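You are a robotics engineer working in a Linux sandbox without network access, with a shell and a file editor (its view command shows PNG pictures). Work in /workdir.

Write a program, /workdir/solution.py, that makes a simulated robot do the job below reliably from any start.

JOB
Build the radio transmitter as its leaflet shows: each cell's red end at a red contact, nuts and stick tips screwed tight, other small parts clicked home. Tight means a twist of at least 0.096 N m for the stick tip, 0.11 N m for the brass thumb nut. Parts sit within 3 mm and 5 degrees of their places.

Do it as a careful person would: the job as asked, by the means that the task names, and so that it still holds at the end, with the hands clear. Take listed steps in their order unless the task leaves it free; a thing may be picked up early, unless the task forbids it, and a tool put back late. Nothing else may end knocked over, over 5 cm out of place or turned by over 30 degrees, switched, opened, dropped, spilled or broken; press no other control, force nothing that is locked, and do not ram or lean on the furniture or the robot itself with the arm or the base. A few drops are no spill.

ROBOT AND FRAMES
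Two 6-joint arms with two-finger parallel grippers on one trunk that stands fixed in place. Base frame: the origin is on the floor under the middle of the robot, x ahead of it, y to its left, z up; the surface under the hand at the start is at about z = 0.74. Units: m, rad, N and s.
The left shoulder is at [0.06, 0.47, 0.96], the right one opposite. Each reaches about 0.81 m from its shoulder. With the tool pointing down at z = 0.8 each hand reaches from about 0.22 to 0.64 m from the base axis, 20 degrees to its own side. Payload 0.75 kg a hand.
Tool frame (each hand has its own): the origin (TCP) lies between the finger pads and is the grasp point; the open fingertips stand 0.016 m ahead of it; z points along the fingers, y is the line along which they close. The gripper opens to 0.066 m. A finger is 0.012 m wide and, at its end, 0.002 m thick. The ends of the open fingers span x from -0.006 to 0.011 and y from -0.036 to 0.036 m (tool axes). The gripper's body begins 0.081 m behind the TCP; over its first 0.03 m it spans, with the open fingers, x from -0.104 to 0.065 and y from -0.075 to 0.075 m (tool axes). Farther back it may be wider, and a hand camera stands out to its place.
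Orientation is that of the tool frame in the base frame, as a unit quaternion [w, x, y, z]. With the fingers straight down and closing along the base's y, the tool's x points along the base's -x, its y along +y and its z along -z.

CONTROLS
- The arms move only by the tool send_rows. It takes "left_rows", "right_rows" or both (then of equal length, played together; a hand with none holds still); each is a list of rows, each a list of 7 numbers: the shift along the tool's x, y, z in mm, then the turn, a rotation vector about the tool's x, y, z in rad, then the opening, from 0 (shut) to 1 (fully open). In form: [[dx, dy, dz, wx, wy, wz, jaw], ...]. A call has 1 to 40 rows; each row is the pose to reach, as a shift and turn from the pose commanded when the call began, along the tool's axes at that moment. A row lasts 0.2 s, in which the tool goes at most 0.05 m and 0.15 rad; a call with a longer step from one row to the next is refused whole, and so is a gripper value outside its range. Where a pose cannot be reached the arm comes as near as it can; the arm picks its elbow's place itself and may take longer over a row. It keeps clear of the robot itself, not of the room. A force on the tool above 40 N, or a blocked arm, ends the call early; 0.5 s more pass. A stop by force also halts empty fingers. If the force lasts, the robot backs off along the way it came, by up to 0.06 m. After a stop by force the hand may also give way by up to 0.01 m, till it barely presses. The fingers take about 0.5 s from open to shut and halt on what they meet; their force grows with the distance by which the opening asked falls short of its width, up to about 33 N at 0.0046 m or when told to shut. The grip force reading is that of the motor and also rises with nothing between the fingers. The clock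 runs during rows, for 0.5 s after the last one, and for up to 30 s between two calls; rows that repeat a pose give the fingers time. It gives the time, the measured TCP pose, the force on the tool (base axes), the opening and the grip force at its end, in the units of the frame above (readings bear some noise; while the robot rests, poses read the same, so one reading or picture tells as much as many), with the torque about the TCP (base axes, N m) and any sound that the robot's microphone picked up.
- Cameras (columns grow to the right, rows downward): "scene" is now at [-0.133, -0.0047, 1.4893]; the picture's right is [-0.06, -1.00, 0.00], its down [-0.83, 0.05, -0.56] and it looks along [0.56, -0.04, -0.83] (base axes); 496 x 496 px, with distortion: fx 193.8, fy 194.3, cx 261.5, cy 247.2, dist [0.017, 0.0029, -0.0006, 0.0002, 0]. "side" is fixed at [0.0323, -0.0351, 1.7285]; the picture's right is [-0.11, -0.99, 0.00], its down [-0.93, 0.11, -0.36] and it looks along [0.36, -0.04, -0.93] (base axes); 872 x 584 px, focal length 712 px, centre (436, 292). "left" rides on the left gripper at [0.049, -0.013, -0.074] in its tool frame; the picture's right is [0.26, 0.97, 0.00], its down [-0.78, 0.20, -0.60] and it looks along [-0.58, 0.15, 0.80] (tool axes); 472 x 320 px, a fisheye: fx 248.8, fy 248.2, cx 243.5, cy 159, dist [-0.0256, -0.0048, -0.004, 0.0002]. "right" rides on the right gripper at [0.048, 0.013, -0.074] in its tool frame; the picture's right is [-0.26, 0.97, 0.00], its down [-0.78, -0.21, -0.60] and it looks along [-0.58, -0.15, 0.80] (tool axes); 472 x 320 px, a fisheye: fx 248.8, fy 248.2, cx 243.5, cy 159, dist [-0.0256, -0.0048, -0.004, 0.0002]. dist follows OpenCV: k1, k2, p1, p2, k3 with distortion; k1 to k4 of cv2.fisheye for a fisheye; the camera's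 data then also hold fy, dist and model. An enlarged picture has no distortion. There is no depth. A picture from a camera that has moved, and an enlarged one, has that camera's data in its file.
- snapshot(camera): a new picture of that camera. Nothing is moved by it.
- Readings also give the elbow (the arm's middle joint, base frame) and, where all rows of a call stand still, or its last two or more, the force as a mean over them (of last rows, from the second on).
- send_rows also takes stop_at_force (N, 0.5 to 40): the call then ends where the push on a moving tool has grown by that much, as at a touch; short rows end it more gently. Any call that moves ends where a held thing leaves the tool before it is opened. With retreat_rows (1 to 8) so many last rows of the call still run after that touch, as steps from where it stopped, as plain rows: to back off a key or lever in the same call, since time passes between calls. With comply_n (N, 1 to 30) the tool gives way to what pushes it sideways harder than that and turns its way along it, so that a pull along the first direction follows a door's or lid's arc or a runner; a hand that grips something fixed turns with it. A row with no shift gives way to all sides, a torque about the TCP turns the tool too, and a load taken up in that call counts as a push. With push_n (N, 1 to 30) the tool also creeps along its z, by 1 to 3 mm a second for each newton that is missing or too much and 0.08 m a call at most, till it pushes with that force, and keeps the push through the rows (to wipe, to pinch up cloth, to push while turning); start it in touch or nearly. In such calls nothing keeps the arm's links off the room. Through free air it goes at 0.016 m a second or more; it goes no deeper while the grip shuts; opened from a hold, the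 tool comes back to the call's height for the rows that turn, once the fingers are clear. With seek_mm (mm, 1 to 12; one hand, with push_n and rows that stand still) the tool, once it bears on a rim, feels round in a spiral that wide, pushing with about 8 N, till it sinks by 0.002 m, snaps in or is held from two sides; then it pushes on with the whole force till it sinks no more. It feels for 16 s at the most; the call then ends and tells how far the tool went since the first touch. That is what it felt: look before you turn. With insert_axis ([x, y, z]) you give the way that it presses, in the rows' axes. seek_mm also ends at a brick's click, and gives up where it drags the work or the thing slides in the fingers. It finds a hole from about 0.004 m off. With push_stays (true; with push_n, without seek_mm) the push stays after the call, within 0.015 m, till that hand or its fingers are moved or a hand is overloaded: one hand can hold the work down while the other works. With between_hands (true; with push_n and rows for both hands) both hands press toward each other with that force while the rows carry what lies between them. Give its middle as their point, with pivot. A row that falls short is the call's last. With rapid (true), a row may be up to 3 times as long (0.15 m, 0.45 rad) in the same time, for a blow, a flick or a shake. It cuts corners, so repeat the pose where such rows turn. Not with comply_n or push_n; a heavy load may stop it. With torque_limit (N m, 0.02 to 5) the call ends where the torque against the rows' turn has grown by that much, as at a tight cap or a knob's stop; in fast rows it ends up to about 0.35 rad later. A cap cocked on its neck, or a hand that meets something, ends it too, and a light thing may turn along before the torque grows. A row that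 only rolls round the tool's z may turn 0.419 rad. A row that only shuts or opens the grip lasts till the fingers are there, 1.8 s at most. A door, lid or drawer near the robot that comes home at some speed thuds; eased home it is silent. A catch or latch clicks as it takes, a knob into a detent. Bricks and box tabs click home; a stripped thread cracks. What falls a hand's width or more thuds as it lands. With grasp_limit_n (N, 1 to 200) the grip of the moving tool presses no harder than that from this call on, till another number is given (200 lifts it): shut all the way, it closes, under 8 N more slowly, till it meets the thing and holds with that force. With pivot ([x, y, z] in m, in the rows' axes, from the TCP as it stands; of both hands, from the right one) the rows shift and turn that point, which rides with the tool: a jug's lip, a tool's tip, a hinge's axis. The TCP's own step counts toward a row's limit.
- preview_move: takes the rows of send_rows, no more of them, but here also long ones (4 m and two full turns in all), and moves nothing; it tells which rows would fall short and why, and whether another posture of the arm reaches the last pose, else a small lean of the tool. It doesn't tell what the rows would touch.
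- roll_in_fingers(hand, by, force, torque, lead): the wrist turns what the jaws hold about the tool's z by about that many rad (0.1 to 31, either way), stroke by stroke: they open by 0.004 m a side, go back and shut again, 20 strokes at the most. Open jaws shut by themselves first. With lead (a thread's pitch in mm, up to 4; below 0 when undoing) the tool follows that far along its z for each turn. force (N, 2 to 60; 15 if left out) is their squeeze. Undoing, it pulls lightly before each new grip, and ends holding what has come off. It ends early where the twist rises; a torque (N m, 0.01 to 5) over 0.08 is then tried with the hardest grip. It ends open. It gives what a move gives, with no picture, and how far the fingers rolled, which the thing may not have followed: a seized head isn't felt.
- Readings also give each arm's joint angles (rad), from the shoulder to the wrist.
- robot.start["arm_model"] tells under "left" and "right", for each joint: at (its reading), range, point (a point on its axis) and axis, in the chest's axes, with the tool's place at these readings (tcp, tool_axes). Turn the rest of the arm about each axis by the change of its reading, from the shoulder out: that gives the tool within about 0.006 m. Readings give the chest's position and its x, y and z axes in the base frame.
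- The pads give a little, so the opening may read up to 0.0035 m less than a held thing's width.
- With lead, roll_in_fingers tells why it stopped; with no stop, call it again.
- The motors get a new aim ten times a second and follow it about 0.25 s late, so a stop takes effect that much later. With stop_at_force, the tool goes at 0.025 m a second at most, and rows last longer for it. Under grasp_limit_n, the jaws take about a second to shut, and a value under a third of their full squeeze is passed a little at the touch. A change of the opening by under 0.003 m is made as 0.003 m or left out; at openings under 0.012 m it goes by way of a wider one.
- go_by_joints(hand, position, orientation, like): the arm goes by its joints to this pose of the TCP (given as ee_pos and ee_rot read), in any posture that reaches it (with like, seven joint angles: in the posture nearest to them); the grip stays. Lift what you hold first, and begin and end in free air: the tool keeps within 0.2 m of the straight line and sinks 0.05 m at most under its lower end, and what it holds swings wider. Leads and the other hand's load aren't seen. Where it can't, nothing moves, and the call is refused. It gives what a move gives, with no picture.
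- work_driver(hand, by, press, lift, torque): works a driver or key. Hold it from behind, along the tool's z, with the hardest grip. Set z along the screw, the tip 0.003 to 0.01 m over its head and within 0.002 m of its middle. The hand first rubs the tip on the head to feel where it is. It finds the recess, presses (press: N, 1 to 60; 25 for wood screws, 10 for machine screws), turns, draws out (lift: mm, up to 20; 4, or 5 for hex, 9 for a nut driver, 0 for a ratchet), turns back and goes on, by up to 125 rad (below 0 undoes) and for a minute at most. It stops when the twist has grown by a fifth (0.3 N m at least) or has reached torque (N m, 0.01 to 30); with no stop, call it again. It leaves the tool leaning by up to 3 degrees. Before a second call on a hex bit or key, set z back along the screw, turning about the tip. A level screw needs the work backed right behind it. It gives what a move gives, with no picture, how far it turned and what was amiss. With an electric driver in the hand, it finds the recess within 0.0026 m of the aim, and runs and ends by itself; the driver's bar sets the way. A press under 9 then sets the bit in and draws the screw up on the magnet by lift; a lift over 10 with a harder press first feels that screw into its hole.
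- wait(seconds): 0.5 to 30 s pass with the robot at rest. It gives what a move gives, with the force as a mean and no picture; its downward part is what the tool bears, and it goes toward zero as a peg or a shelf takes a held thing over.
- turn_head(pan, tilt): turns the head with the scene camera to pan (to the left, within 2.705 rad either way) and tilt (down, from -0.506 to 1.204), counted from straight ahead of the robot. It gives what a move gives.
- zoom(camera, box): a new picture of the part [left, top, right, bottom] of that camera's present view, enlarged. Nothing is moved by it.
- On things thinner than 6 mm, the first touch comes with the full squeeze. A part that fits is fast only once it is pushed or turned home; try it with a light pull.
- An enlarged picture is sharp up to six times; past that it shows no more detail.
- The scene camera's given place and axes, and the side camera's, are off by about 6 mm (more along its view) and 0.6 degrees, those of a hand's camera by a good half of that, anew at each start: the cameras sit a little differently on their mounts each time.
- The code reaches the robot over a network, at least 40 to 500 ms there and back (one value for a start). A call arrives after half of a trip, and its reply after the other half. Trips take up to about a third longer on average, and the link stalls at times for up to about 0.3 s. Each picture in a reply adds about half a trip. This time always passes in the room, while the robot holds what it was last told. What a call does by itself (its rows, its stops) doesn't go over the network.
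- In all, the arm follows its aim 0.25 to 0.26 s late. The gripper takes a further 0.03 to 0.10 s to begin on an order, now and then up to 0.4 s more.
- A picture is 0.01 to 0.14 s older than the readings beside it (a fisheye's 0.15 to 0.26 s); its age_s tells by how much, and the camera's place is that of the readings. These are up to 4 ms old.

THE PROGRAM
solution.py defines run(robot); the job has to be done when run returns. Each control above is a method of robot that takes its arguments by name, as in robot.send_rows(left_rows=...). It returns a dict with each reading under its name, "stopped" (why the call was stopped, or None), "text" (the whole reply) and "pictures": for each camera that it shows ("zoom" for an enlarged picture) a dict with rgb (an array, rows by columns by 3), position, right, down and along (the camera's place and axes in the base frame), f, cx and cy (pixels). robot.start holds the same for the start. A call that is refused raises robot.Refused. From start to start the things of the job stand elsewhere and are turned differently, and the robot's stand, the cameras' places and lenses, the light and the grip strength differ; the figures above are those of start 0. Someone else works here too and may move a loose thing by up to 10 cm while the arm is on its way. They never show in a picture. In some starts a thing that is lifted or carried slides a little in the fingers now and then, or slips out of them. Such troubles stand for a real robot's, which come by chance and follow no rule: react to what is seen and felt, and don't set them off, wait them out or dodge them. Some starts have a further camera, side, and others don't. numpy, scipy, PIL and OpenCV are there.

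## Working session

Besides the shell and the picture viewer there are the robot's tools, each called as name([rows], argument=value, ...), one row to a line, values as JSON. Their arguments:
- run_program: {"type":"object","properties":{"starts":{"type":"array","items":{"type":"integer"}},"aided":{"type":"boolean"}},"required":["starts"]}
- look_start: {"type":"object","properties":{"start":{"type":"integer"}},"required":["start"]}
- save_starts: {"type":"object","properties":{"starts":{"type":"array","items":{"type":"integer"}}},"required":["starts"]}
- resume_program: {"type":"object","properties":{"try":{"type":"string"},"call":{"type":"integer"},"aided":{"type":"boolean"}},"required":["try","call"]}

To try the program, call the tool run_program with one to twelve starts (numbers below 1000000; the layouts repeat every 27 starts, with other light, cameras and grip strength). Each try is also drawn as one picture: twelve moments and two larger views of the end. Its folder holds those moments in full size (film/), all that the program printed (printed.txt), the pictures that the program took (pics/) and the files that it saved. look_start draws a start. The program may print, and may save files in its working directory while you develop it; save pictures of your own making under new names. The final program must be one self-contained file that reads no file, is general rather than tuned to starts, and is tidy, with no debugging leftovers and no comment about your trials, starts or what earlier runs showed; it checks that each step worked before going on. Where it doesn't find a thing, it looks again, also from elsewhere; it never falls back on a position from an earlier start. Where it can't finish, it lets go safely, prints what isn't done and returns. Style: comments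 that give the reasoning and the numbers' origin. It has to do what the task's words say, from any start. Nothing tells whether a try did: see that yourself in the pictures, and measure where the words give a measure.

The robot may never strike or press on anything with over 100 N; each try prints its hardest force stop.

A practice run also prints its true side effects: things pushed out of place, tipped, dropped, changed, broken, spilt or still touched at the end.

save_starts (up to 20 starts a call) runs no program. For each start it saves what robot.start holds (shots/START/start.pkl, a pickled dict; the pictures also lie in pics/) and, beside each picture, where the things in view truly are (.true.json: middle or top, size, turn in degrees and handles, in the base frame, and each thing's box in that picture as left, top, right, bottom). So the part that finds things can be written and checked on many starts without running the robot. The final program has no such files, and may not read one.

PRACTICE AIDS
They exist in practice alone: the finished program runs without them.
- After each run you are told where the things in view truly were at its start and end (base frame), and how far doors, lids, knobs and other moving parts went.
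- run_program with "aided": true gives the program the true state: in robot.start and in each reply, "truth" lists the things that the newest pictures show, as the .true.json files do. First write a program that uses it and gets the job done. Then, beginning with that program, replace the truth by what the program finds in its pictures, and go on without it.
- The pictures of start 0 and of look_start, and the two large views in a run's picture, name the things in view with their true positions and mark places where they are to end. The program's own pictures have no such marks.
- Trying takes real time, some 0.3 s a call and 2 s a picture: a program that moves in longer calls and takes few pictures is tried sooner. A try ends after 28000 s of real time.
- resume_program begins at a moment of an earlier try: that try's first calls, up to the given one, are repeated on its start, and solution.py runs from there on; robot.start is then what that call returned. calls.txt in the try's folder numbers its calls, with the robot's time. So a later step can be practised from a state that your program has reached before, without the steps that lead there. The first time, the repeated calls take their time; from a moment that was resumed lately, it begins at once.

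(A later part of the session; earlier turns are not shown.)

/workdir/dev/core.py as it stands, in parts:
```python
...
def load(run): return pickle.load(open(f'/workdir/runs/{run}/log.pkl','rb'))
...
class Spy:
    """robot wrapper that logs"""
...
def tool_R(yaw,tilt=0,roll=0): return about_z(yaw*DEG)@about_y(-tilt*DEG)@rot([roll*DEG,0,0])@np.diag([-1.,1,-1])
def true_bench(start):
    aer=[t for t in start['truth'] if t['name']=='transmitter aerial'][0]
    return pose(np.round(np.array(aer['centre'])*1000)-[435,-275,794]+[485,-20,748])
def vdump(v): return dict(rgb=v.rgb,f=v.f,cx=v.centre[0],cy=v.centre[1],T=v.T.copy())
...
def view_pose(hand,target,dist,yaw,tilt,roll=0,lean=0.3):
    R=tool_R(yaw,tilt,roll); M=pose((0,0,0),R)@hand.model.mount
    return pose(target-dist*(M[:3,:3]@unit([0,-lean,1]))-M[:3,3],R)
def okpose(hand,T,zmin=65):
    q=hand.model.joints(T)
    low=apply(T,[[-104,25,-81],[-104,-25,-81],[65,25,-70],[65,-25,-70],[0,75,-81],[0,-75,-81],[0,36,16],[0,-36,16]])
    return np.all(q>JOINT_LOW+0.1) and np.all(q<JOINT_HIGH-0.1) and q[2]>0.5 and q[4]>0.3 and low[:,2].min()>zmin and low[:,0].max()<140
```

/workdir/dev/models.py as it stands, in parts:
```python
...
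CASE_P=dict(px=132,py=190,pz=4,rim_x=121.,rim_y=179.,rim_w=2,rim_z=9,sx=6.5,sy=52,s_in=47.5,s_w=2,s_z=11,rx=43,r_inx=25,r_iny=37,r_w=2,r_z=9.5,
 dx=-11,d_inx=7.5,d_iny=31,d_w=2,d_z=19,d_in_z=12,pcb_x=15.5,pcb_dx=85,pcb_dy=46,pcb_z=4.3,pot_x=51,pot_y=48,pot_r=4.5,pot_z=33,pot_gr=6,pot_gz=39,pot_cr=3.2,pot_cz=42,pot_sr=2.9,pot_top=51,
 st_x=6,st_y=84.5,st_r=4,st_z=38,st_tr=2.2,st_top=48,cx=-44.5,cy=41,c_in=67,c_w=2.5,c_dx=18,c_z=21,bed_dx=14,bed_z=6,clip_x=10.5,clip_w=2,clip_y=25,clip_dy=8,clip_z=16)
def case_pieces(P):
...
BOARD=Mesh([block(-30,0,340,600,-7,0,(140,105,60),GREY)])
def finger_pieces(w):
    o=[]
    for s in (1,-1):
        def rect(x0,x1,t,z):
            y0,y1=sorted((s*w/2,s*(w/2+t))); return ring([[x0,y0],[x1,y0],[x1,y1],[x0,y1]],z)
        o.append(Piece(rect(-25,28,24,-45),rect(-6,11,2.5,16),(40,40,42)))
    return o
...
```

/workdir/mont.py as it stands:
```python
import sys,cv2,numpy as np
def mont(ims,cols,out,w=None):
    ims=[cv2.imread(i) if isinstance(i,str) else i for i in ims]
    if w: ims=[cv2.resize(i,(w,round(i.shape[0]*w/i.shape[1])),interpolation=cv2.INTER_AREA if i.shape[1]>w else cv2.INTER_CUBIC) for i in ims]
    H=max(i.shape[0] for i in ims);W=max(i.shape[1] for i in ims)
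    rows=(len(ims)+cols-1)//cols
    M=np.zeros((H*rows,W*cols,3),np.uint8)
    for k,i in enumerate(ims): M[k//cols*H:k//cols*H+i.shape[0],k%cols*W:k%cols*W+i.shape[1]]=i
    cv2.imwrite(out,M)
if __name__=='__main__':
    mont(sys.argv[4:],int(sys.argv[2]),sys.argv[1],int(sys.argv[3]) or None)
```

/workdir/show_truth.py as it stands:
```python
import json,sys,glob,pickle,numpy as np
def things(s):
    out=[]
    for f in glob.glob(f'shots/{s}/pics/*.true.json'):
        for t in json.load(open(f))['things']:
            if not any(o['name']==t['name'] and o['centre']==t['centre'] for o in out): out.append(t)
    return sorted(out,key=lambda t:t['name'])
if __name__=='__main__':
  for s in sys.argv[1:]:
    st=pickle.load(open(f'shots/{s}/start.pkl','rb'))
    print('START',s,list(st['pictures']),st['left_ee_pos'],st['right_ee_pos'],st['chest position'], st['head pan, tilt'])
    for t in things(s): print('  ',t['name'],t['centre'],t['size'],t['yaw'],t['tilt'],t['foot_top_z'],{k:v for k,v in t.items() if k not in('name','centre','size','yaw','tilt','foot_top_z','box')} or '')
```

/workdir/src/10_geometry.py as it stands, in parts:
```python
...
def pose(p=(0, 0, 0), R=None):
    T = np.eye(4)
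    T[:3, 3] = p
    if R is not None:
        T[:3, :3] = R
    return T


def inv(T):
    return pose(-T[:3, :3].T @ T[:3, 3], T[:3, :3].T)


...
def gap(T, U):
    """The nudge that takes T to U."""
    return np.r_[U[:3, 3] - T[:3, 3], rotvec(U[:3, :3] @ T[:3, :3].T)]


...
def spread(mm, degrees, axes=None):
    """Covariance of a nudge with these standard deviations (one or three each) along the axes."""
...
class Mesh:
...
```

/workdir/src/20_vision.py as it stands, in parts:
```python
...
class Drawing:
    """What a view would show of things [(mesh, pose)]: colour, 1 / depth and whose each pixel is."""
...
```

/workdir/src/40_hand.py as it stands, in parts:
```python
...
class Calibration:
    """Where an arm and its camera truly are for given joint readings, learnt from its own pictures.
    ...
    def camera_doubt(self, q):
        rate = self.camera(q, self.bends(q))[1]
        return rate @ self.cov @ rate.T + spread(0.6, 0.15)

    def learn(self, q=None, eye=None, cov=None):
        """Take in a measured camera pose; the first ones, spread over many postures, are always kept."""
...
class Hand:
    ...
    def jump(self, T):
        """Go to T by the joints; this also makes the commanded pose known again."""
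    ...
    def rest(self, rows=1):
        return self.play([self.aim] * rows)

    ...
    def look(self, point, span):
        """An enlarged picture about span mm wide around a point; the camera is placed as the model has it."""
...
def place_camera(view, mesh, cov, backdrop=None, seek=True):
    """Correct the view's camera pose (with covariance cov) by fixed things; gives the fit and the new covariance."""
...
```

View /tmp/m1.png

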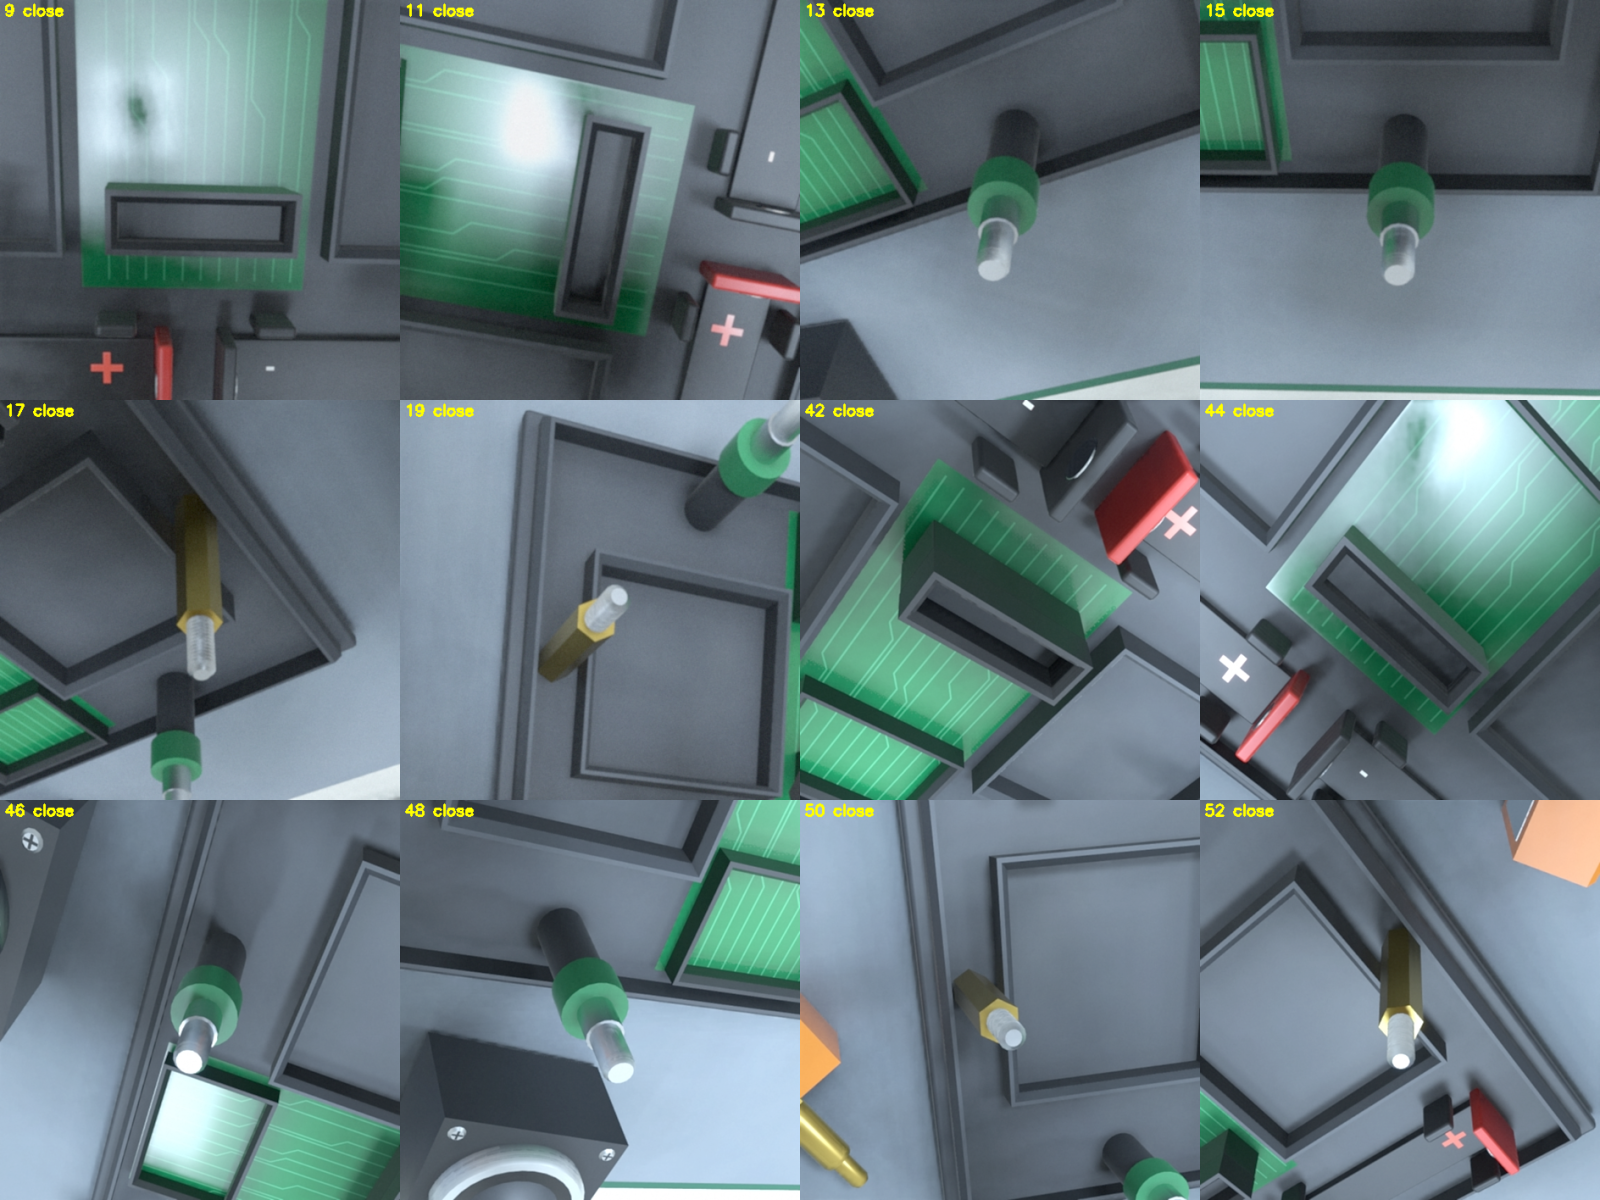

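View /tmp/m2.png

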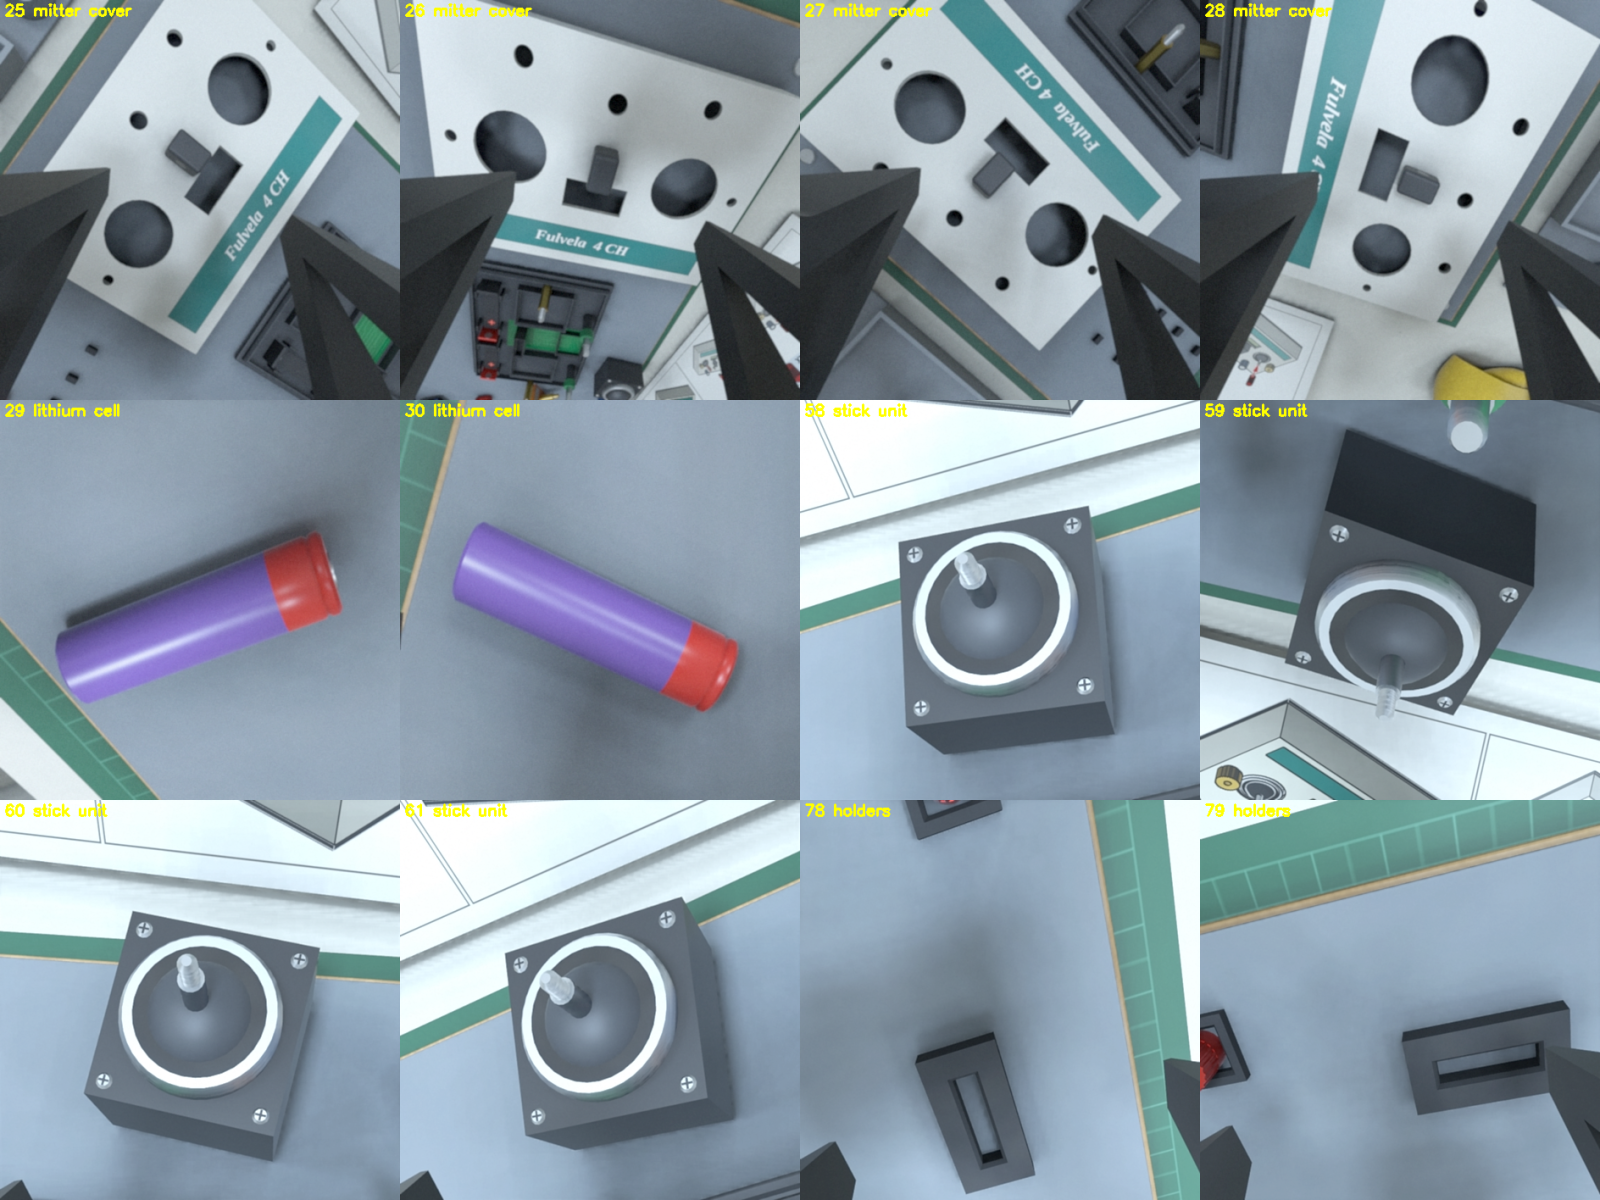

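View /tmp/m3.png

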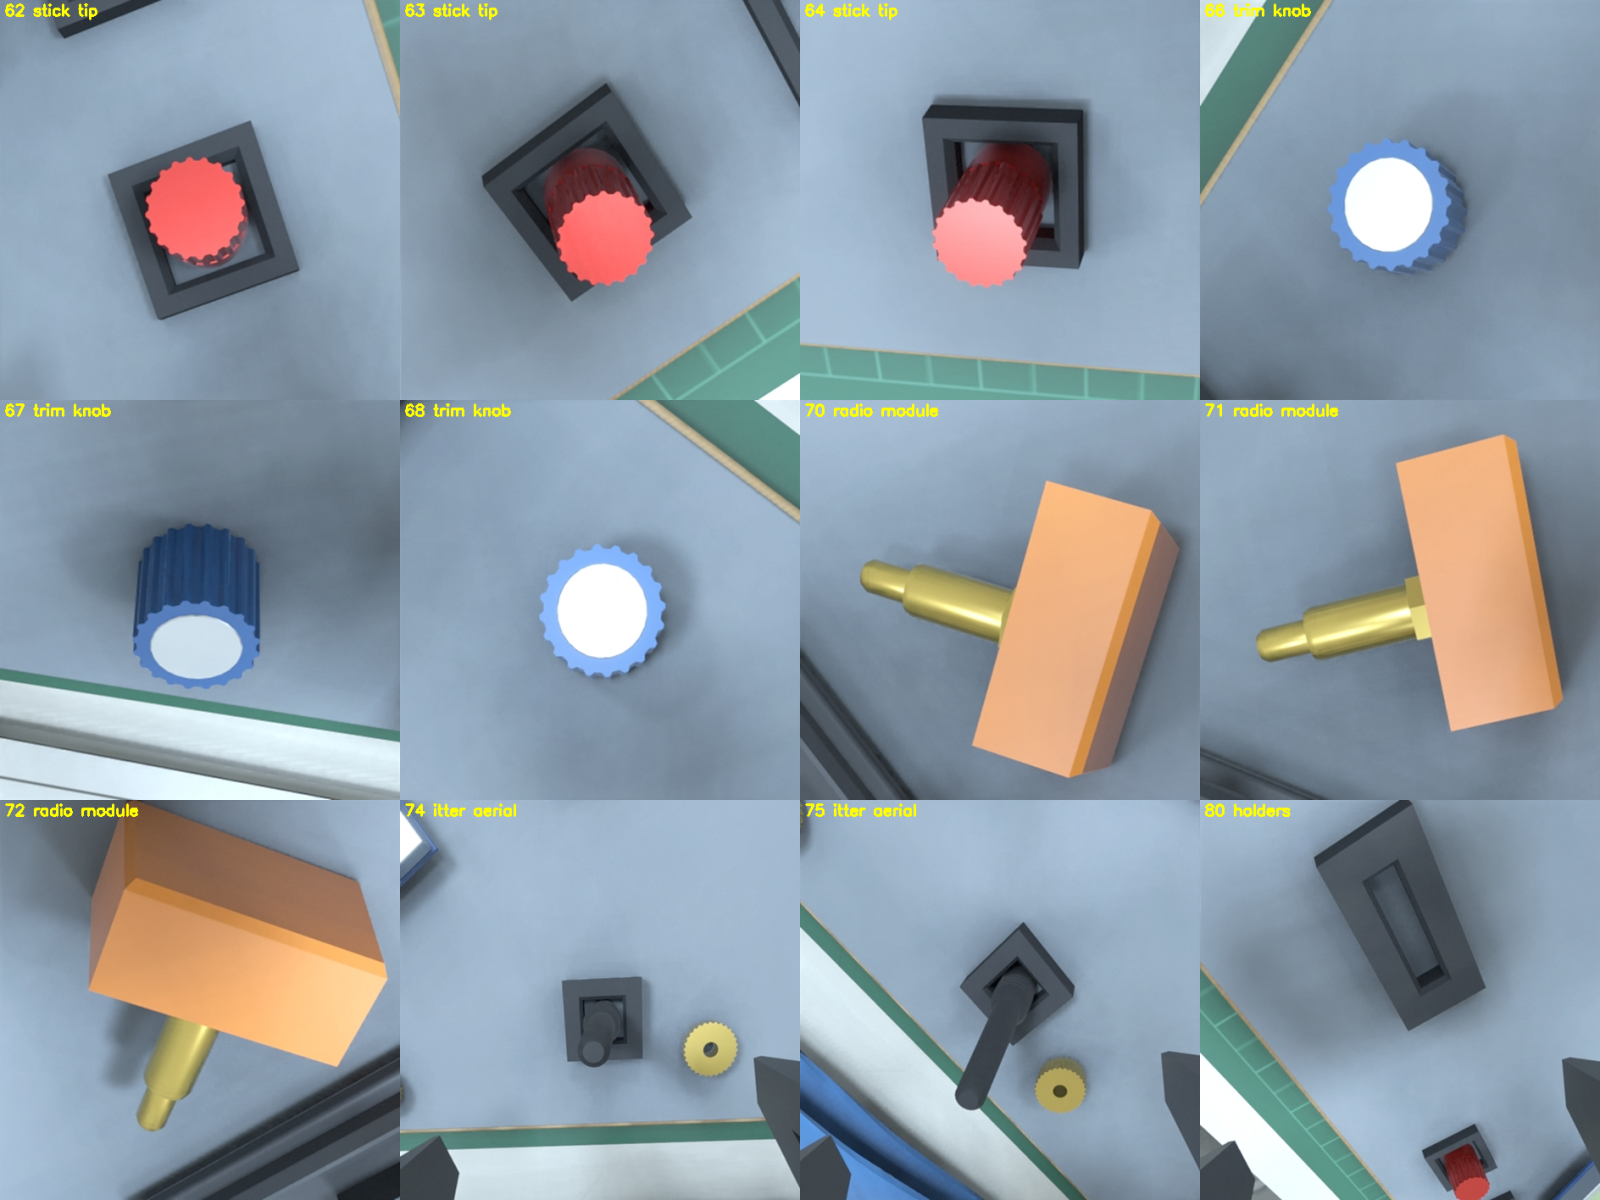

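```bash
cd /workdir; cat > /tmp/a.py <<'E'
import sys; sys.path.insert(0,'/workdir/dev')
from core import *
L=load('012_start1'); out=L['out']
seen=set()
for i,o in enumerate(out):
    if o.get('t') and o['tag'] not in seen: seen.add(o['tag']); print(i,o['t'],o['c'])
E
python3 /tmp/a.py; cat summ.py; python3 show_truth.py 1; cd /tmp/v;  python3 /workdir/mont.py /tmp/m1.png 5 320 02[0-4].png 05[3-7].png
```

```text
25 {'name': 'transmitter cover', 'centre': [0.51, 0.185, 0.773], 'size': [0.19, 0.132, 0.05], 'yaw': 0.0, 'tilt': 0, 'foot_top_z': [0.748, 0.798]} [ 25. 205.  25.]
29 {'name': 'lithium cell', 'centre': [0.331, 0.087, 0.757], 'size': [0.065, 0.018, 0.018], 'yaw': -3.0, 'tilt': 0, 'foot_top_z': [0.748, 0.766]} [-154.  107.    9.]
58 {'name': 'stick unit', 'centre': [0.595, -0.07, 0.776], 'size': [0.046, 0.046, 0.057], 'yaw': -98.0, 'tilt': 0, 'foot_top_z': [0.748, 0.805]} [110. -50.  28.]
62 {'name': 'stick tip', 'centre': [0.32, -0.17, 0.758], 'size': [0.013, 0.013, 0.02], 'yaw': -90.0, 'tilt': 0, 'foot_top_z': [0.748, 0.768]} [-165. -150.   10.]
66 {'name': 'trim knob', 'centre': [0.594, -0.137, 0.756], 'size': [0.018, 0.018, 0.015], 'yaw': -74.0, 'tilt': 0, 'foot_top_z': [0.748, 0.763]} [ 109. -117.    8.]
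70 {'name': 'radio module', 'centre': [0.513, -0.147, 0.76], 'size': [0.036, 0.024, 0.043], 'yaw': 124.0, 'tilt': 90, 'foot_top_z': [0.748, 0.772]} [  28. -127.   12.]
74 {'name': 'transmitter aerial', 'centre': [0.435, -0.275, 0.794], 'size': [0.013, 0.013, 0.092], 'yaw': -90.0, 'tilt': 0, 'foot_top_z': [0.748, 0.84]} [ -50. -255.   46.]
from show_truth import *
import collections
for s in range(27):
    st=pickle.load(open(f'shots/{s}/start.pkl','rb'))
    T=things(s)
    def f(n): 
        return ' '.join('(%d,%d,%d|%d,%d)'%(*[round(c*1000) for c in t['centre']],t['yaw'],t['tilt']) for t in T if t['name']==n)
    print(s,'side' in st['pictures'],'board',f('grey project board'),'case',f('transmitter case'),'cover',f('transmitter cover'),'aer',f('transmitter aerial'))
for n in ['lithium cell','stick unit','radio module','display module','brass thumb nut','trim knob','stick tip']:
    print(n)
    for s in range(27):
        T=things(s)
        a=[t for t in T if t['name']=='transmitter aerial']
        o=np.array(a[0]['centre'])-[0.435,-0.275,0.794] if a else np.zeros(3)
        print(s,' '.join('(%d,%d,%d|%d,%d)'%(*[round(c*1000) for c in np.array(t['centre'])-o],t['yaw'],t['tilt']) for t in T if t['name']==n),end='; ')
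    print()
print(collections.Counter(t['name'] for s in range(27) for t in things(s)))
START 1 ['scene', 'right', 'left', 'side'] [0.283, 0.0564, 1.0598] [0.4089, -0.2704, 1.0014] [-0.0, 0.0002, 0.96] [0.089, 0.922]
   brass thumb nut [0.34, -0.299, 0.754] [0.02, 0.02, 0.013] -76.0 0 [0.748, 0.761] 
   brass thumb nut [0.475, -0.287, 0.754] [0.02, 0.02, 0.013] -162.0 0 [0.748, 0.761] 
   display module [0.357, -0.219, 0.757] [0.042, 0.024, 0.019] 34.0 0 [0.748, 0.767] 
   folded club t-shirt [0.43, -0.468, 0.771] [0.215, 0.244, 0.021] -89.0 0 [0.761, 0.781] 
   folded club t-shirt [0.438, -0.463, 0.75] [0.215, 0.244, 0.021] -91.0 0 [0.738, 0.762] 
   lithium cell [0.286, 0.205, 0.757] [0.065, 0.018, 0.018] 4.0 0 [0.748, 0.766] 
   lithium cell [0.331, 0.087, 0.757] [0.065, 0.018, 0.018] -3.0 0 [0.748, 0.766] 
   radio module [0.513, -0.147, 0.76] [0.036, 0.024, 0.043] 124.0 90 [0.748, 0.772] 
   stick tip [0.32, -0.17, 0.758] [0.013, 0.013, 0.02] -90.0 0 [0.748, 0.768] 
   stick tip [0.431, -0.189, 0.755] [0.013, 0.013, 0.02] 29.0 90 [0.748, 0.761] 
   stick unit [0.595, -0.07, 0.776] [0.046, 0.046, 0.057] -98.0 0 [0.748, 0.805] 
   stick unit [0.592, -0.288, 0.776] [0.046, 0.046, 0.057] -64.0 0 [0.748, 0.805] 
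   transmitter aerial [0.435, -0.275, 0.794] [0.013, 0.013, 0.092] -90.0 0 [0.748, 0.84] 
   transmitter cover [0.51, 0.185, 0.773] [0.19, 0.132, 0.05] 0.0 0 [0.748, 0.798] 
   trim knob [0.594, -0.137, 0.756] [0.018, 0.018, 0.015] -74.0 0 [0.748, 0.763] 
   trim knob [0.571, -0.22, 0.756] [0.018, 0.018, 0.015] -157.0 0 [0.748, 0.763] 
```

View /tmp/m1.png

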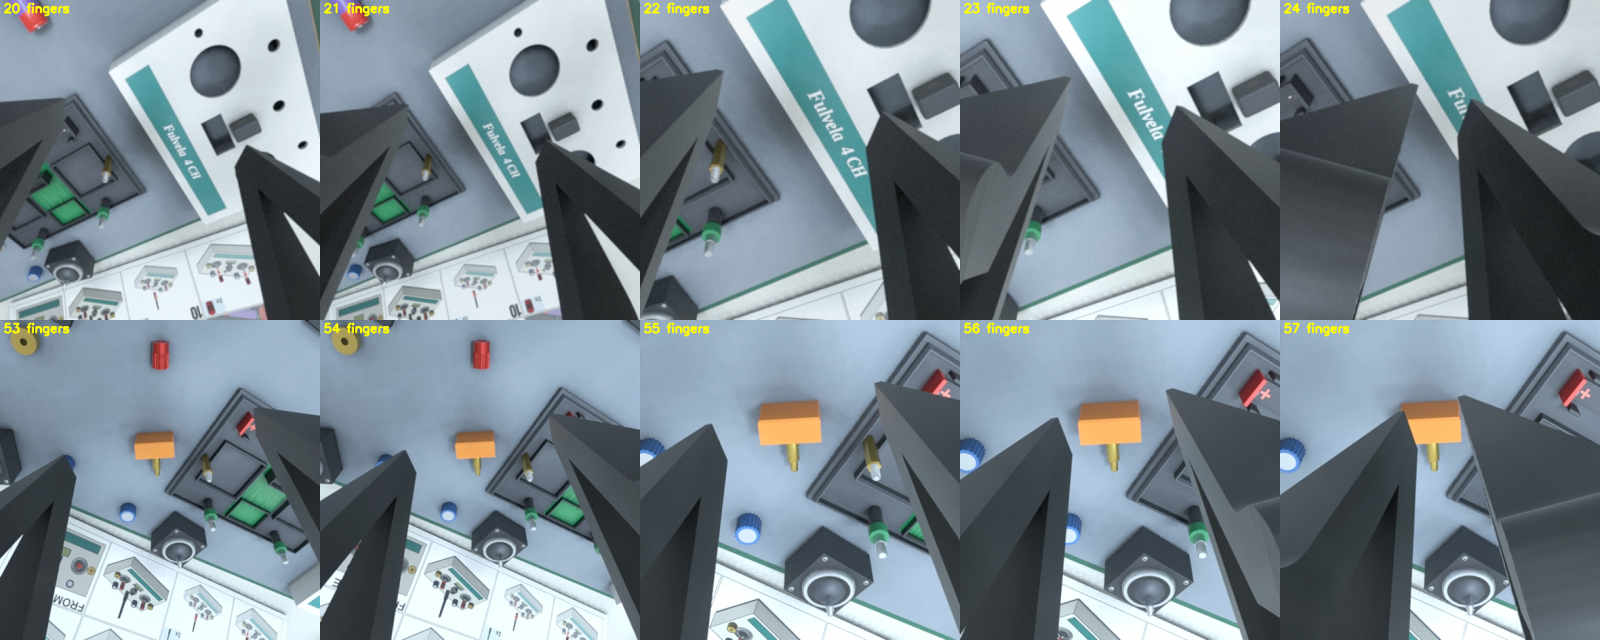

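```bash
cd /workdir; cat > dev/exp.py <<'E'
from core import *
import os
class Lab:
    def __init__(s,robot,state=None):
        s.robot=robot=Spy(robot); s.rng=np.random.default_rng(3); s.out=[]
        s.CASE=Mesh(case_pieces(CASE_P))
        s.park={'left':pose([-150,440,260],tool_R(0)),'right':pose([-150,-430,260],tool_R(0))}
        if state:
            S=pickle.load(open(f'/workdir/runs/{state}/state.pkl','rb')); s.bench=S['bench']; s.H={}; s.mem=S['mem']
            for side,d in S['H'].items():
                h=Hand.__new__(Hand); h.__dict__.update(d); h.robot=robot; m=Calibration.__new__(Calibration); m.__dict__.update(d['model']); h.model=m; s.H[side]=h
            s.calls0=S['calls']
        else:
            s.bench=true_bench(robot.start); s.H={k:Hand(robot,k,s.bench) for k in ('left','right')}; s.mem={}; s.calls0=0
    def save(s):
        n=s.calls0+len(s.robot.log)
        pickle.dump(dict(bench=s.bench,mem=s.mem,calls=n,H={k:{**{a:b for a,b in h.__dict__.items() if a not in('robot','reply')},'model':h.model.__dict__} for k,h in s.H.items()}),open('state.pkl','wb'))
        pickle.dump(dict(out=s.out,log=s.robot.log,H={k:h.model.__dict__ for k,h in s.H.items()}),open('log.pkl','wb')); print('calls',n)
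    def keep(s,tag,h,v,**k):
        s.out.append(dict(tag=tag,side=h.side,v=vdump(v),q=h.q.copy(),tool=h.T,width=h.width,**k))
    def locate(s,h,span=230,at=(0,0,15)):
        v=h.look(np.array(at,float),span); F=Mesh(finger_pieces(h.width))
        fit=place_camera(v,s.CASE,h.model.camera_doubt(h.q),Drawing(v,[(BOARD,np.eye(4)),(F,h.T)]))
        err=gap(v.T,fit.T); v.T=fit.T
        fit=place_camera(v,s.CASE,spread(3,1),Drawing(v,[(BOARD,np.eye(4)),(F,v.T@inv(h.model.mount))]),seek=False); v.T=fit.T
        if fit.match>0.55: h.model.learn(h.q,fit.T,fit.cov)
        s.keep('case',h,v,match=fit.match,err=err); return v
    def goto(s,h,target,dist,zmin=65,tilts=(-55,30),lean=0.3):
        for i in range(3000):
            P=view_pose(h,np.array(target,float),dist,s.rng.uniform(-180,180),s.rng.uniform(*tilts),s.rng.uniform(-15,15),lean)
            if okpose(h,P,zmin): break
        else: return False
        h.jump(P); h.rest(2); return True
    def calibrate(s,n=7,sides=('left','right')):
        for k in s.H: s.H[k].jump(s.park[k])
        s.mem['truth']=s.truth()
        for k in sides:
            h=s.H[k]
            for i in range(n): s.goto(h,(0,0,15),s.rng.uniform(190,240),100); s.locate(h)
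            h.jump(s.park[k])
    def truth(s):
        T=s.robot.snapshot(camera='side')['truth']
        return [(t['name'],np.array(t['centre'])*1000-s.bench[:3,3],t['yaw'],t['tilt']) for t in T if t['name'] not in('grey project board','folded club t-shirt','dusting brush','flux jar')]
E
cat > solution.py <<'E'
import sys; sys.path.insert(0,'/workdir/dev')
from exp import *
def run(robot):
    L=Lab(robot); L.calibrate()
    items=[t for t in L.mem['truth'] if t[0] in('display module','brass thumb nut','stick tip','trim knob','radio module','transmitter aerial')]+[('cradle',np.array([-148,215,4.]),0,0),('dholder',np.array([-160,-75,4.]),0,0)]
    for side,h in L.H.items():
        for name,c,yaw,tilt in items:
            if (c[1]>0)!=(side=='left'): continue
            if name=='trim knob' and tilt==0: continue
            for i in range(6):
                if L.goto(h,c+[0,0,0],175,100 if c[1]<-215 or c[1]>190 else 62,tilts=(-75,-35) if i<4 else (-40,30)): L.keep(name,h,h.look(c,110 if name in('cradle','transmitter aerial') else 60),c=c,yaw=yaw,tilt=tilt)
        h.jump(L.park[side])
    L.save()
E
python3 summ.py | sed -n '30,60p' | cut -c1-1500
```

```text
stick unit
0 (496,-273,776|-136,0) (566,-212,776|-177,0); 1 (595,-70,776|-98,0) (592,-288,776|-64,0); 2 (489,-251,776|-31,0) (636,-289,774|9,17); 3 (580,-185,776|-85,0) (580,-267,776|-94,0); 4 (592,-149,776|18,0) (580,-267,776|-94,0); 5 (367,-138,776|-87,0) (593,-294,776|115,0); 6 (595,-107,776|72,0) (593,-184,776|-71,0); 7 (446,-166,776|-11,0) (588,-276,776|-91,0); 8 (596,-115,776|168,0) (607,-294,776|-76,0); 9 (496,-277,776|-132,0) (617,-283,776|-28,0); 10 (589,-277,776|54,0) (480,-180,776|82,0); 11 (546,-171,776|146,0) (614,-275,776|-90,0); 12 (409,-164,776|-80,0) (515,-278,776|-81,0); 13 (556,-162,776|-93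,0) (467,-217,776|-24,0); 14 (596,-89,776|-86,0) (580,-267,776|-94,0); 15 (598,-129,776|-91,0) (580,-267,776|-94,0); 16 (594,-152,776|-118,0) (551,-259,776|-103,0); 17 (551,-201,776|123,0) (595,-109,776|-70,0); 18 (397,-173,776|-88,0) (508,-277,776|66,0); 19 (580,-185,776|-85,0) (433,-188,776|-52,0); 20 (457,-177,776|-160,0) (640,-274,773|91,15); 21 (518,-221,776|116,0) (621,-278,776|-69,0); 22 (580,-185,776|-85,0) (574,-286,776|134,0); 23 (541,-163,776|107,0) (534,-291,776|25,0); 24 (558,-156,776|98,0) (620,-290,776|46,0); 25 (544,-155,776|178,0) (601,-249,776|174,0); 26 (506,-208,776|81,0) (636,-295,775|-73,15); 
radio module
0 (587,-104,760|-40,90); 1 (513,-147,760|124,90); 2 (523,-181,760|-85,90); 3 (443,-342,761|175,0); 4 (587,26,760|-72,90); 5 (534,-201,760|-3,90); 6 (278,-108,758|2,89); 7 (437,-234,760|35,90); 8 (500,-273,760|111,90); 9 (476,-158,760|90,90); 10 (280,-89,760|-108,90); 11 (323,-254,760|-166,90); 12 (318,-9,760|-1,90); 13 (278,-160,759|131,79); 14 (572,-166,760|33,90); 15 (509,-228,760|31,90); 16 (347,-299,760|-169,90); 17 (367,-154,760|-169,90); 18 (328,-133,760|-51,90); 19 (264,-152,755|-152,97); 20 (527,-166,760|129,90); 21 (582,-48,760|85,90); 22 (507,-210,760|97,90); 23 (480,-154,760|71,90); 24 (340,30,760|144,90); 25 (599,-65,760|161,90); 26 (483,-275,760|-31,90); 
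display module
0 (273,-130,754|31,48); 1 (357,-219,757|34,0); 2 (275,-90,749|72,0); 3 (363,124,757|-112,0); 4 (516,-227,757|53,0); 5 (293,-39,757|89,0); 6 (540,-306,757|-151,0); 7 (582,-9,757|91,0); 8 (437,-183,757|-160,0); 9 (378,-213,757|85,0); 10 (403,-183,757|-137,0); 11 (394,-189,757|-124,0); 12 (600,75,757|25,0); 13 (592,10,757|155,0); 14 (328,103,757|-105,0); 15 (287,17,757|18,0); 16 (587,-22,757|-14,0); 17 (507,-296,757|-43,0); 18 (489,-142,757|173,0); 19 (289,97,757|137,0); 20 (286,-106,757|-120,0); 21 (313,-49,757|75,0); 22 (334,30,757|-149,0); 23 (421,-214,757|45,0); 24 (403,-216,757|175,0); 25 (339,-268,757|151,0); 26 (311,-152,757|9,0); 
brass thumb nut
0 (297,-303,754|-154,0) (370,-265,754|-90,0); 1 (340,-299,754|-76,0) (475,-287,754|-162,0); 2 (276,-233,748|134,20) (385,-274,754|8,0); 3 (333,-293,754|-91,0) (380,-304,754|93,0); 4 (311,-288,754|-160,0) (481,-286,754|-169,0); 5 (308,-270,754|20,0) (473,-247,754|21,0); 6 (391,-305,754|-30,0) (481,-241,754|-108,0); 7 (300,-287,754|56,0) (442,-311,754|112,0); 8 (396,-295,754|-127,0) (442,-236,754|27,0); 9 (292,-258,754|-46,0) (358,-298,754|0,0); 10 (334,-306,754|54,0) (370,-265,754|-90,0); 11 (355,-300,754|107,0) (370,-265,754|-90,0); 12 (288,-252,754|56,0) (351,-302,754|-145,0); 13 (290,-310,754|151,0) (405,-220,754|112,0); 14 (276,-254,748|168,22) (361,-306,754|-98,0); 15 (401,-300,754|118,0) (420,-243,754|-166,0); 16 (276,-301,748|153,22) (431,-213,754|145,0); 17 (294,-301,754|-141,0) (396,-281,754|59,0); 18 (291,-316,754|92,0) (402,-251,754|81,0); 19 (314,-301,754|21,0) (373,-296,754|133,0); 20 (365,-282,754|115,0) (470,-258,754|-108,0); 21 (258,-249,746|-134,180) (403,-237,754|47,0); 22 (299,-307,754|-34,0) (348,-297,754|-114,0); 23 (320,-265,754|-90,0) (364,-312,754|-96,0); 24 (310,-249,754|-54,0) (383,-298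,754|-133,0); 25 (272,-249,750|89,90) (390,-270,754|141,0); 26 (294,-245,754|8,0) (403,-272,754|-114,0); 
trim knob
0 (584,46,756|93,0) (527,-156,756|-172,0); 1 (594,-137,756|-74,0) (571,-220,756|-157,0); 2 (360,-231,756|113,0) (363,110,756|-80,0); 3 (299,-174,756|-180,0) (531,-247,756|-15,0); 4 (425,-143,756|23,0) (263,-140,749|-90,90); 5 (310,69,756|84,0) (310,-141,756|174,0); 6 (288,40,756|56,0) (595,-272,756|-178,0); 7 (265,-71,748|-90,90) (510,-234,756|22,0); 8 (548,-269,756|-33,0) (329,21,756|121,0); 9 (312,25,756|-9,0) (603,-170,756|102,0); 10 (291,-35,756|4,0) (514,-304,756|157,0); 11 (296,-7,756|147,0) (325,-134,756|-163,0); 12 (302,80,756|-10,0) (521,-220,756|93,0); 13 (310,84,756|-26,0) (506,-158,756|-177,0); 14 (336,-135,756|53,0) (267,41,748|94,90); 15 (287,-95,756|-133,0) (598,-181,756|122,0); 16 (365,-199,756|-178,0) (468,-263,756|128,0); 17 (320,36,756|-158,0) (476,-167,756|86,0); 18 (587,-45,756|81,0) (303,-20,756|-77,0); 19 (596,47,756|96,0) (499,-288,756|96,0); 20 (316,-255,756|-9,0) (275,-15,751|-137,31); 21 (471,-297,756|-43,0) (275,-162,748|41,0); 22 (382,-222,756|-30,0) (472,-282,756|-87,0); 23 (276,-28,748|-85,0) (292,-62,756|78,0); 24 (470,-308,756|105,0) (503,-235,756|24,0); 25 (287,131,756|13,0) (498,-282,756|133,0); 26 (302,-97,756|-102,0) (266,-50,748|91,90); 
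stick tip
0 (349,-157,754|111,90) (320,-215,758|-90,0); 1 (320,-170,758|-90,0) (431,-189,755|29,90); 2 (322,-140,754|161,90) (320,-215,758|-90,0); 3 (298,-124,755|-110,90) (352,-195,755|155,90); 4 (294,-181,755|35,90) (362,-247,755|149,90); 5 (421,-141,755|28,90) (288,-205,755|-176,90); 6 (368,-130,755|-32,90) (385,-185,755|100,90); 7 (295,-156,755|62,90) (300,-232,755|126,90); 8 (308,-135,755|114,90) (365,-184,755|-138,90); 9 (318,-148,755|-81,90) (320,-215,758|-90,0); 10 (340,-181,755|52,90) (320,-215,758|-90,0); 11 (292,-140,754|-18,90) (320,-215,758|-90,0); 12 (275,-86,750|157,66) (320,-215,758|-90,0); 13 (275,-112,746|160,90) (340,-151,754|101,90); 14 (302,-88,755|-27,90) (320,-215,758|-90,0); 15 (368,-170,755|114,90) (287,-195,755|-98,90); 16 (295,-111,755|-138,90) (298,-142,755|-22,90); 17 (293,-106,754|122,90) (326,-243,754|47,90); 18 (320,-170,758|-90,0) (296,-208,755|-57,90); 19 (337,-124,755|137,90) (293,-202,755|-14,90); 20 (335,-189,755|81,90) (264,-260,746|40,90); 21 (298,-110,755|-64,90) (320,-215,758|-90,0); 22 (313,-133,755|-51,90) (320,-215,758|-90,0); 23 (320,-170,758|-90,0) (294,-194,754|117,90); 24 (326,-142,755|85,90) (320,-215,758|-90,0); 25 (276,-175,746|-176,90) (320,-215,758|-90,0); 26 (278,-190,751|154,57) (320,-215,758|-90,0); 
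Counter({'brass thumb nut': 54, 'lithium cell': 54, 'stick tip': 54, 'stick unit': 54, 'trim knob': 54, 'display module': 27, 'radio module': 27, 'transmitter aerial': 27, 'transmitter cover': 27, 'grey project board': 19, 'transmitter case': 18, 'folded club t-shirt': 17})
```

run_program(starts=[1,4], aided=true)

```text
start 1: the program ran to its end; ended at 189 s after 157 calls; force stops 0; side effects: none; picture: runs/013_start1/film.png
truly, at the start (base frame, m): stick unit middle [0.595, -0.07, 0.776], turned -98.0 degrees; stick unit middle [0.592, -0.288, 0.776], turned -64.0 degrees; transmitter cover middle [0.51, 0.185, 0.773], turned 0.0 degrees; lithium cell middle [0.286, 0.205, 0.757], turned 4.0 degrees; stick tip middle [0.32, -0.17, 0.758], turned -90.0 degrees; trim knob middle [0.594, -0.137, 0.756], turned -74.0 degrees; brass thumb nut middle [0.34, -0.299, 0.754], turned -76.0 degrees; lithium cell middle [0.331, 0.087, 0.757], turned -3.0 degrees; stick tip middle [0.431, -0.189, 0.755], turned 29.0 degrees; trim knob middle [0.571, -0.22, 0.756], turned -157.0 degrees; brass thumb nut middle [0.475, -0.287, 0.754], turned -162.0 degrees; display module middle [0.357, -0.219, 0.757], turned 34.0 degrees; radio module middle [0.513, -0.147, 0.76], turned 124.0 degrees; transmitter aerial middle [0.435, -0.275, 0.794], turned -90.0 degrees; folded club t-shirt middle [0.43, -0.468, 0.771], turned -89.0 degrees; folded club t-shirt middle [0.438, -0.463, 0.75], turned -91.0 degrees
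truly, at the end (base frame, m): stick unit middle [0.595, -0.07, 0.776], turned -98.0 degrees; stick unit middle [0.592, -0.288, 0.776], turned -64.0 degrees; transmitter cover middle [0.51, 0.185, 0.773], turned 0.0 degrees; lithium cell middle [0.286, 0.205, 0.757], turned 4.0 degrees; stick tip middle [0.32, -0.17, 0.758], turned -90.0 degrees; trim knob middle [0.594, -0.137, 0.756], turned -74.0 degrees; brass thumb nut middle [0.34, -0.299, 0.754], turned -76.0 degrees; lithium cell middle [0.331, 0.087, 0.757], turned -3.0 degrees; stick tip middle [0.43, -0.188, 0.754], turned 119.0 degrees; trim knob middle [0.571, -0.22, 0.756], turned -157.0 degrees; brass thumb nut middle [0.475, -0.287, 0.754], turned -162.0 degrees; display module middle [0.357, -0.219, 0.757], turned 34.0 degrees; radio module middle [0.513, -0.147, 0.76], turned 124.0 degrees; transmitter aerial middle [0.424, -0.286, 0.794], turned -90.0 degrees; dusting brush middle [0.34, 0.465, 0.783], turned -90.0 degrees; flux jar middle [0.345, 0.365, 0.765], turned -90.0 degrees
calls 157

start 4: the program ran to its end; ended at 207 s after 157 calls; force stops 0; side effects: none; picture: runs/013_start4/film.png
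truly, at the start (base frame, m): stick unit middle [0.592, -0.149, 0.776], turned 18.0 degrees; stick unit middle [0.58, -0.267, 0.776], turned -94.0 degrees; transmitter cover middle [0.479, 0.205, 0.773], turned 1.0 degrees; lithium cell middle [0.34, 0.097, 0.757], turned -36.0 degrees; stick tip middle [0.294, -0.181, 0.755], turned 35.0 degrees; trim knob middle [0.425, -0.143, 0.756], turned 23.0 degrees; brass thumb nut middle [0.311, -0.288, 0.754], turned -160.0 degrees; lithium cell middle [0.36, 0.195, 0.757], turned 90.0 degrees; stick tip middle [0.362, -0.247, 0.755], turned 149.0 degrees; trim knob middle [0.263, -0.14, 0.749], turned -90.0 degrees; brass thumb nut middle [0.481, -0.286, 0.754], turned -169.0 degrees; display module middle [0.516, -0.227, 0.757], turned 53.0 degrees; radio module middle [0.587, 0.026, 0.76], turned -72.0 degrees; transmitter aerial middle [0.435, -0.275, 0.794], turned -90.0 degrees; grey project board middle [0.455, -0.02, 0.75], turned -90.0 degrees; transmitter case middle [0.485, -0.02, 0.773], turned -90.0 degrees
truly, at the end (base frame, m): stick unit middle [0.592, -0.149, 0.776], turned 18.0 degrees; stick unit middle [0.58, -0.267, 0.776], turned -94.0 degrees; transmitter cover middle [0.479, 0.205, 0.773], turned 1.0 degrees; lithium cell middle [0.34, 0.097, 0.757], turned -36.0 degrees; stick tip middle [0.293, -0.18, 0.754], turned 125.0 degrees; trim knob middle [0.423, -0.183, 0.756], turned 11.0 degrees; brass thumb nut middle [0.311, -0.288, 0.754], turned -160.0 degrees; lithium cell middle [0.36, 0.195, 0.757], turned 90.0 degrees; stick tip middle [0.363, -0.246, 0.754], turned 59.0 degrees; trim knob middle [0.263, -0.14, 0.749], turned -90.0 degrees; brass thumb nut middle [0.481, -0.286,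 0.754], turned -169.0 degrees; display module middle [0.546, -0.224, 0.757], turned 45.0 degrees; radio module middle [0.587, 0.026, 0.76], turned -72.0 degrees; transmitter aerial middle [0.447, -0.274, 0.794], turned -112.0 degrees; dusting brush middle [0.34, 0.465, 0.783], turned -90.0 degrees; flux jar middle [0.345, 0.365, 0.765], turned -90.0 degrees
calls 157
```

```bash
cd /workdir; cat > dev/sheet.py <<'E'
import sys; sys.path.insert(0,'/workdir/dev')
from core import *
# sheet.py run tagfilter cols width
run=sys.argv[1]; L=load(run); out=L['out']; ims=[]
for i,o in enumerate(out):
    if any(f in o['tag'] for f in sys.argv[2].split(',')):
        im=o['v']['rgb'][...,::-1]; im=(255*(im/255.)**0.75).astype(np.uint8).copy(); cv2.putText(im,'%d %s'%(i,o['tag'][-16:]),(5,22),0,0.8,(0,255,255),2); ims.append(im)
mont(ims,int(sys.argv[3]),sys.argv[5] if len(sys.argv)>5 else '/tmp/m1.png',int(sys.argv[4])); print(len(ims))
E
python3 dev/sheet.py 013_start1 display,nut,aerial,cradle 6 270 /tmp/m1.png; python3 dev/sheet.py 013_start4 tip,knob,radio,aerial 6 270 /tmp/m2.png
```

```text
12
24
```

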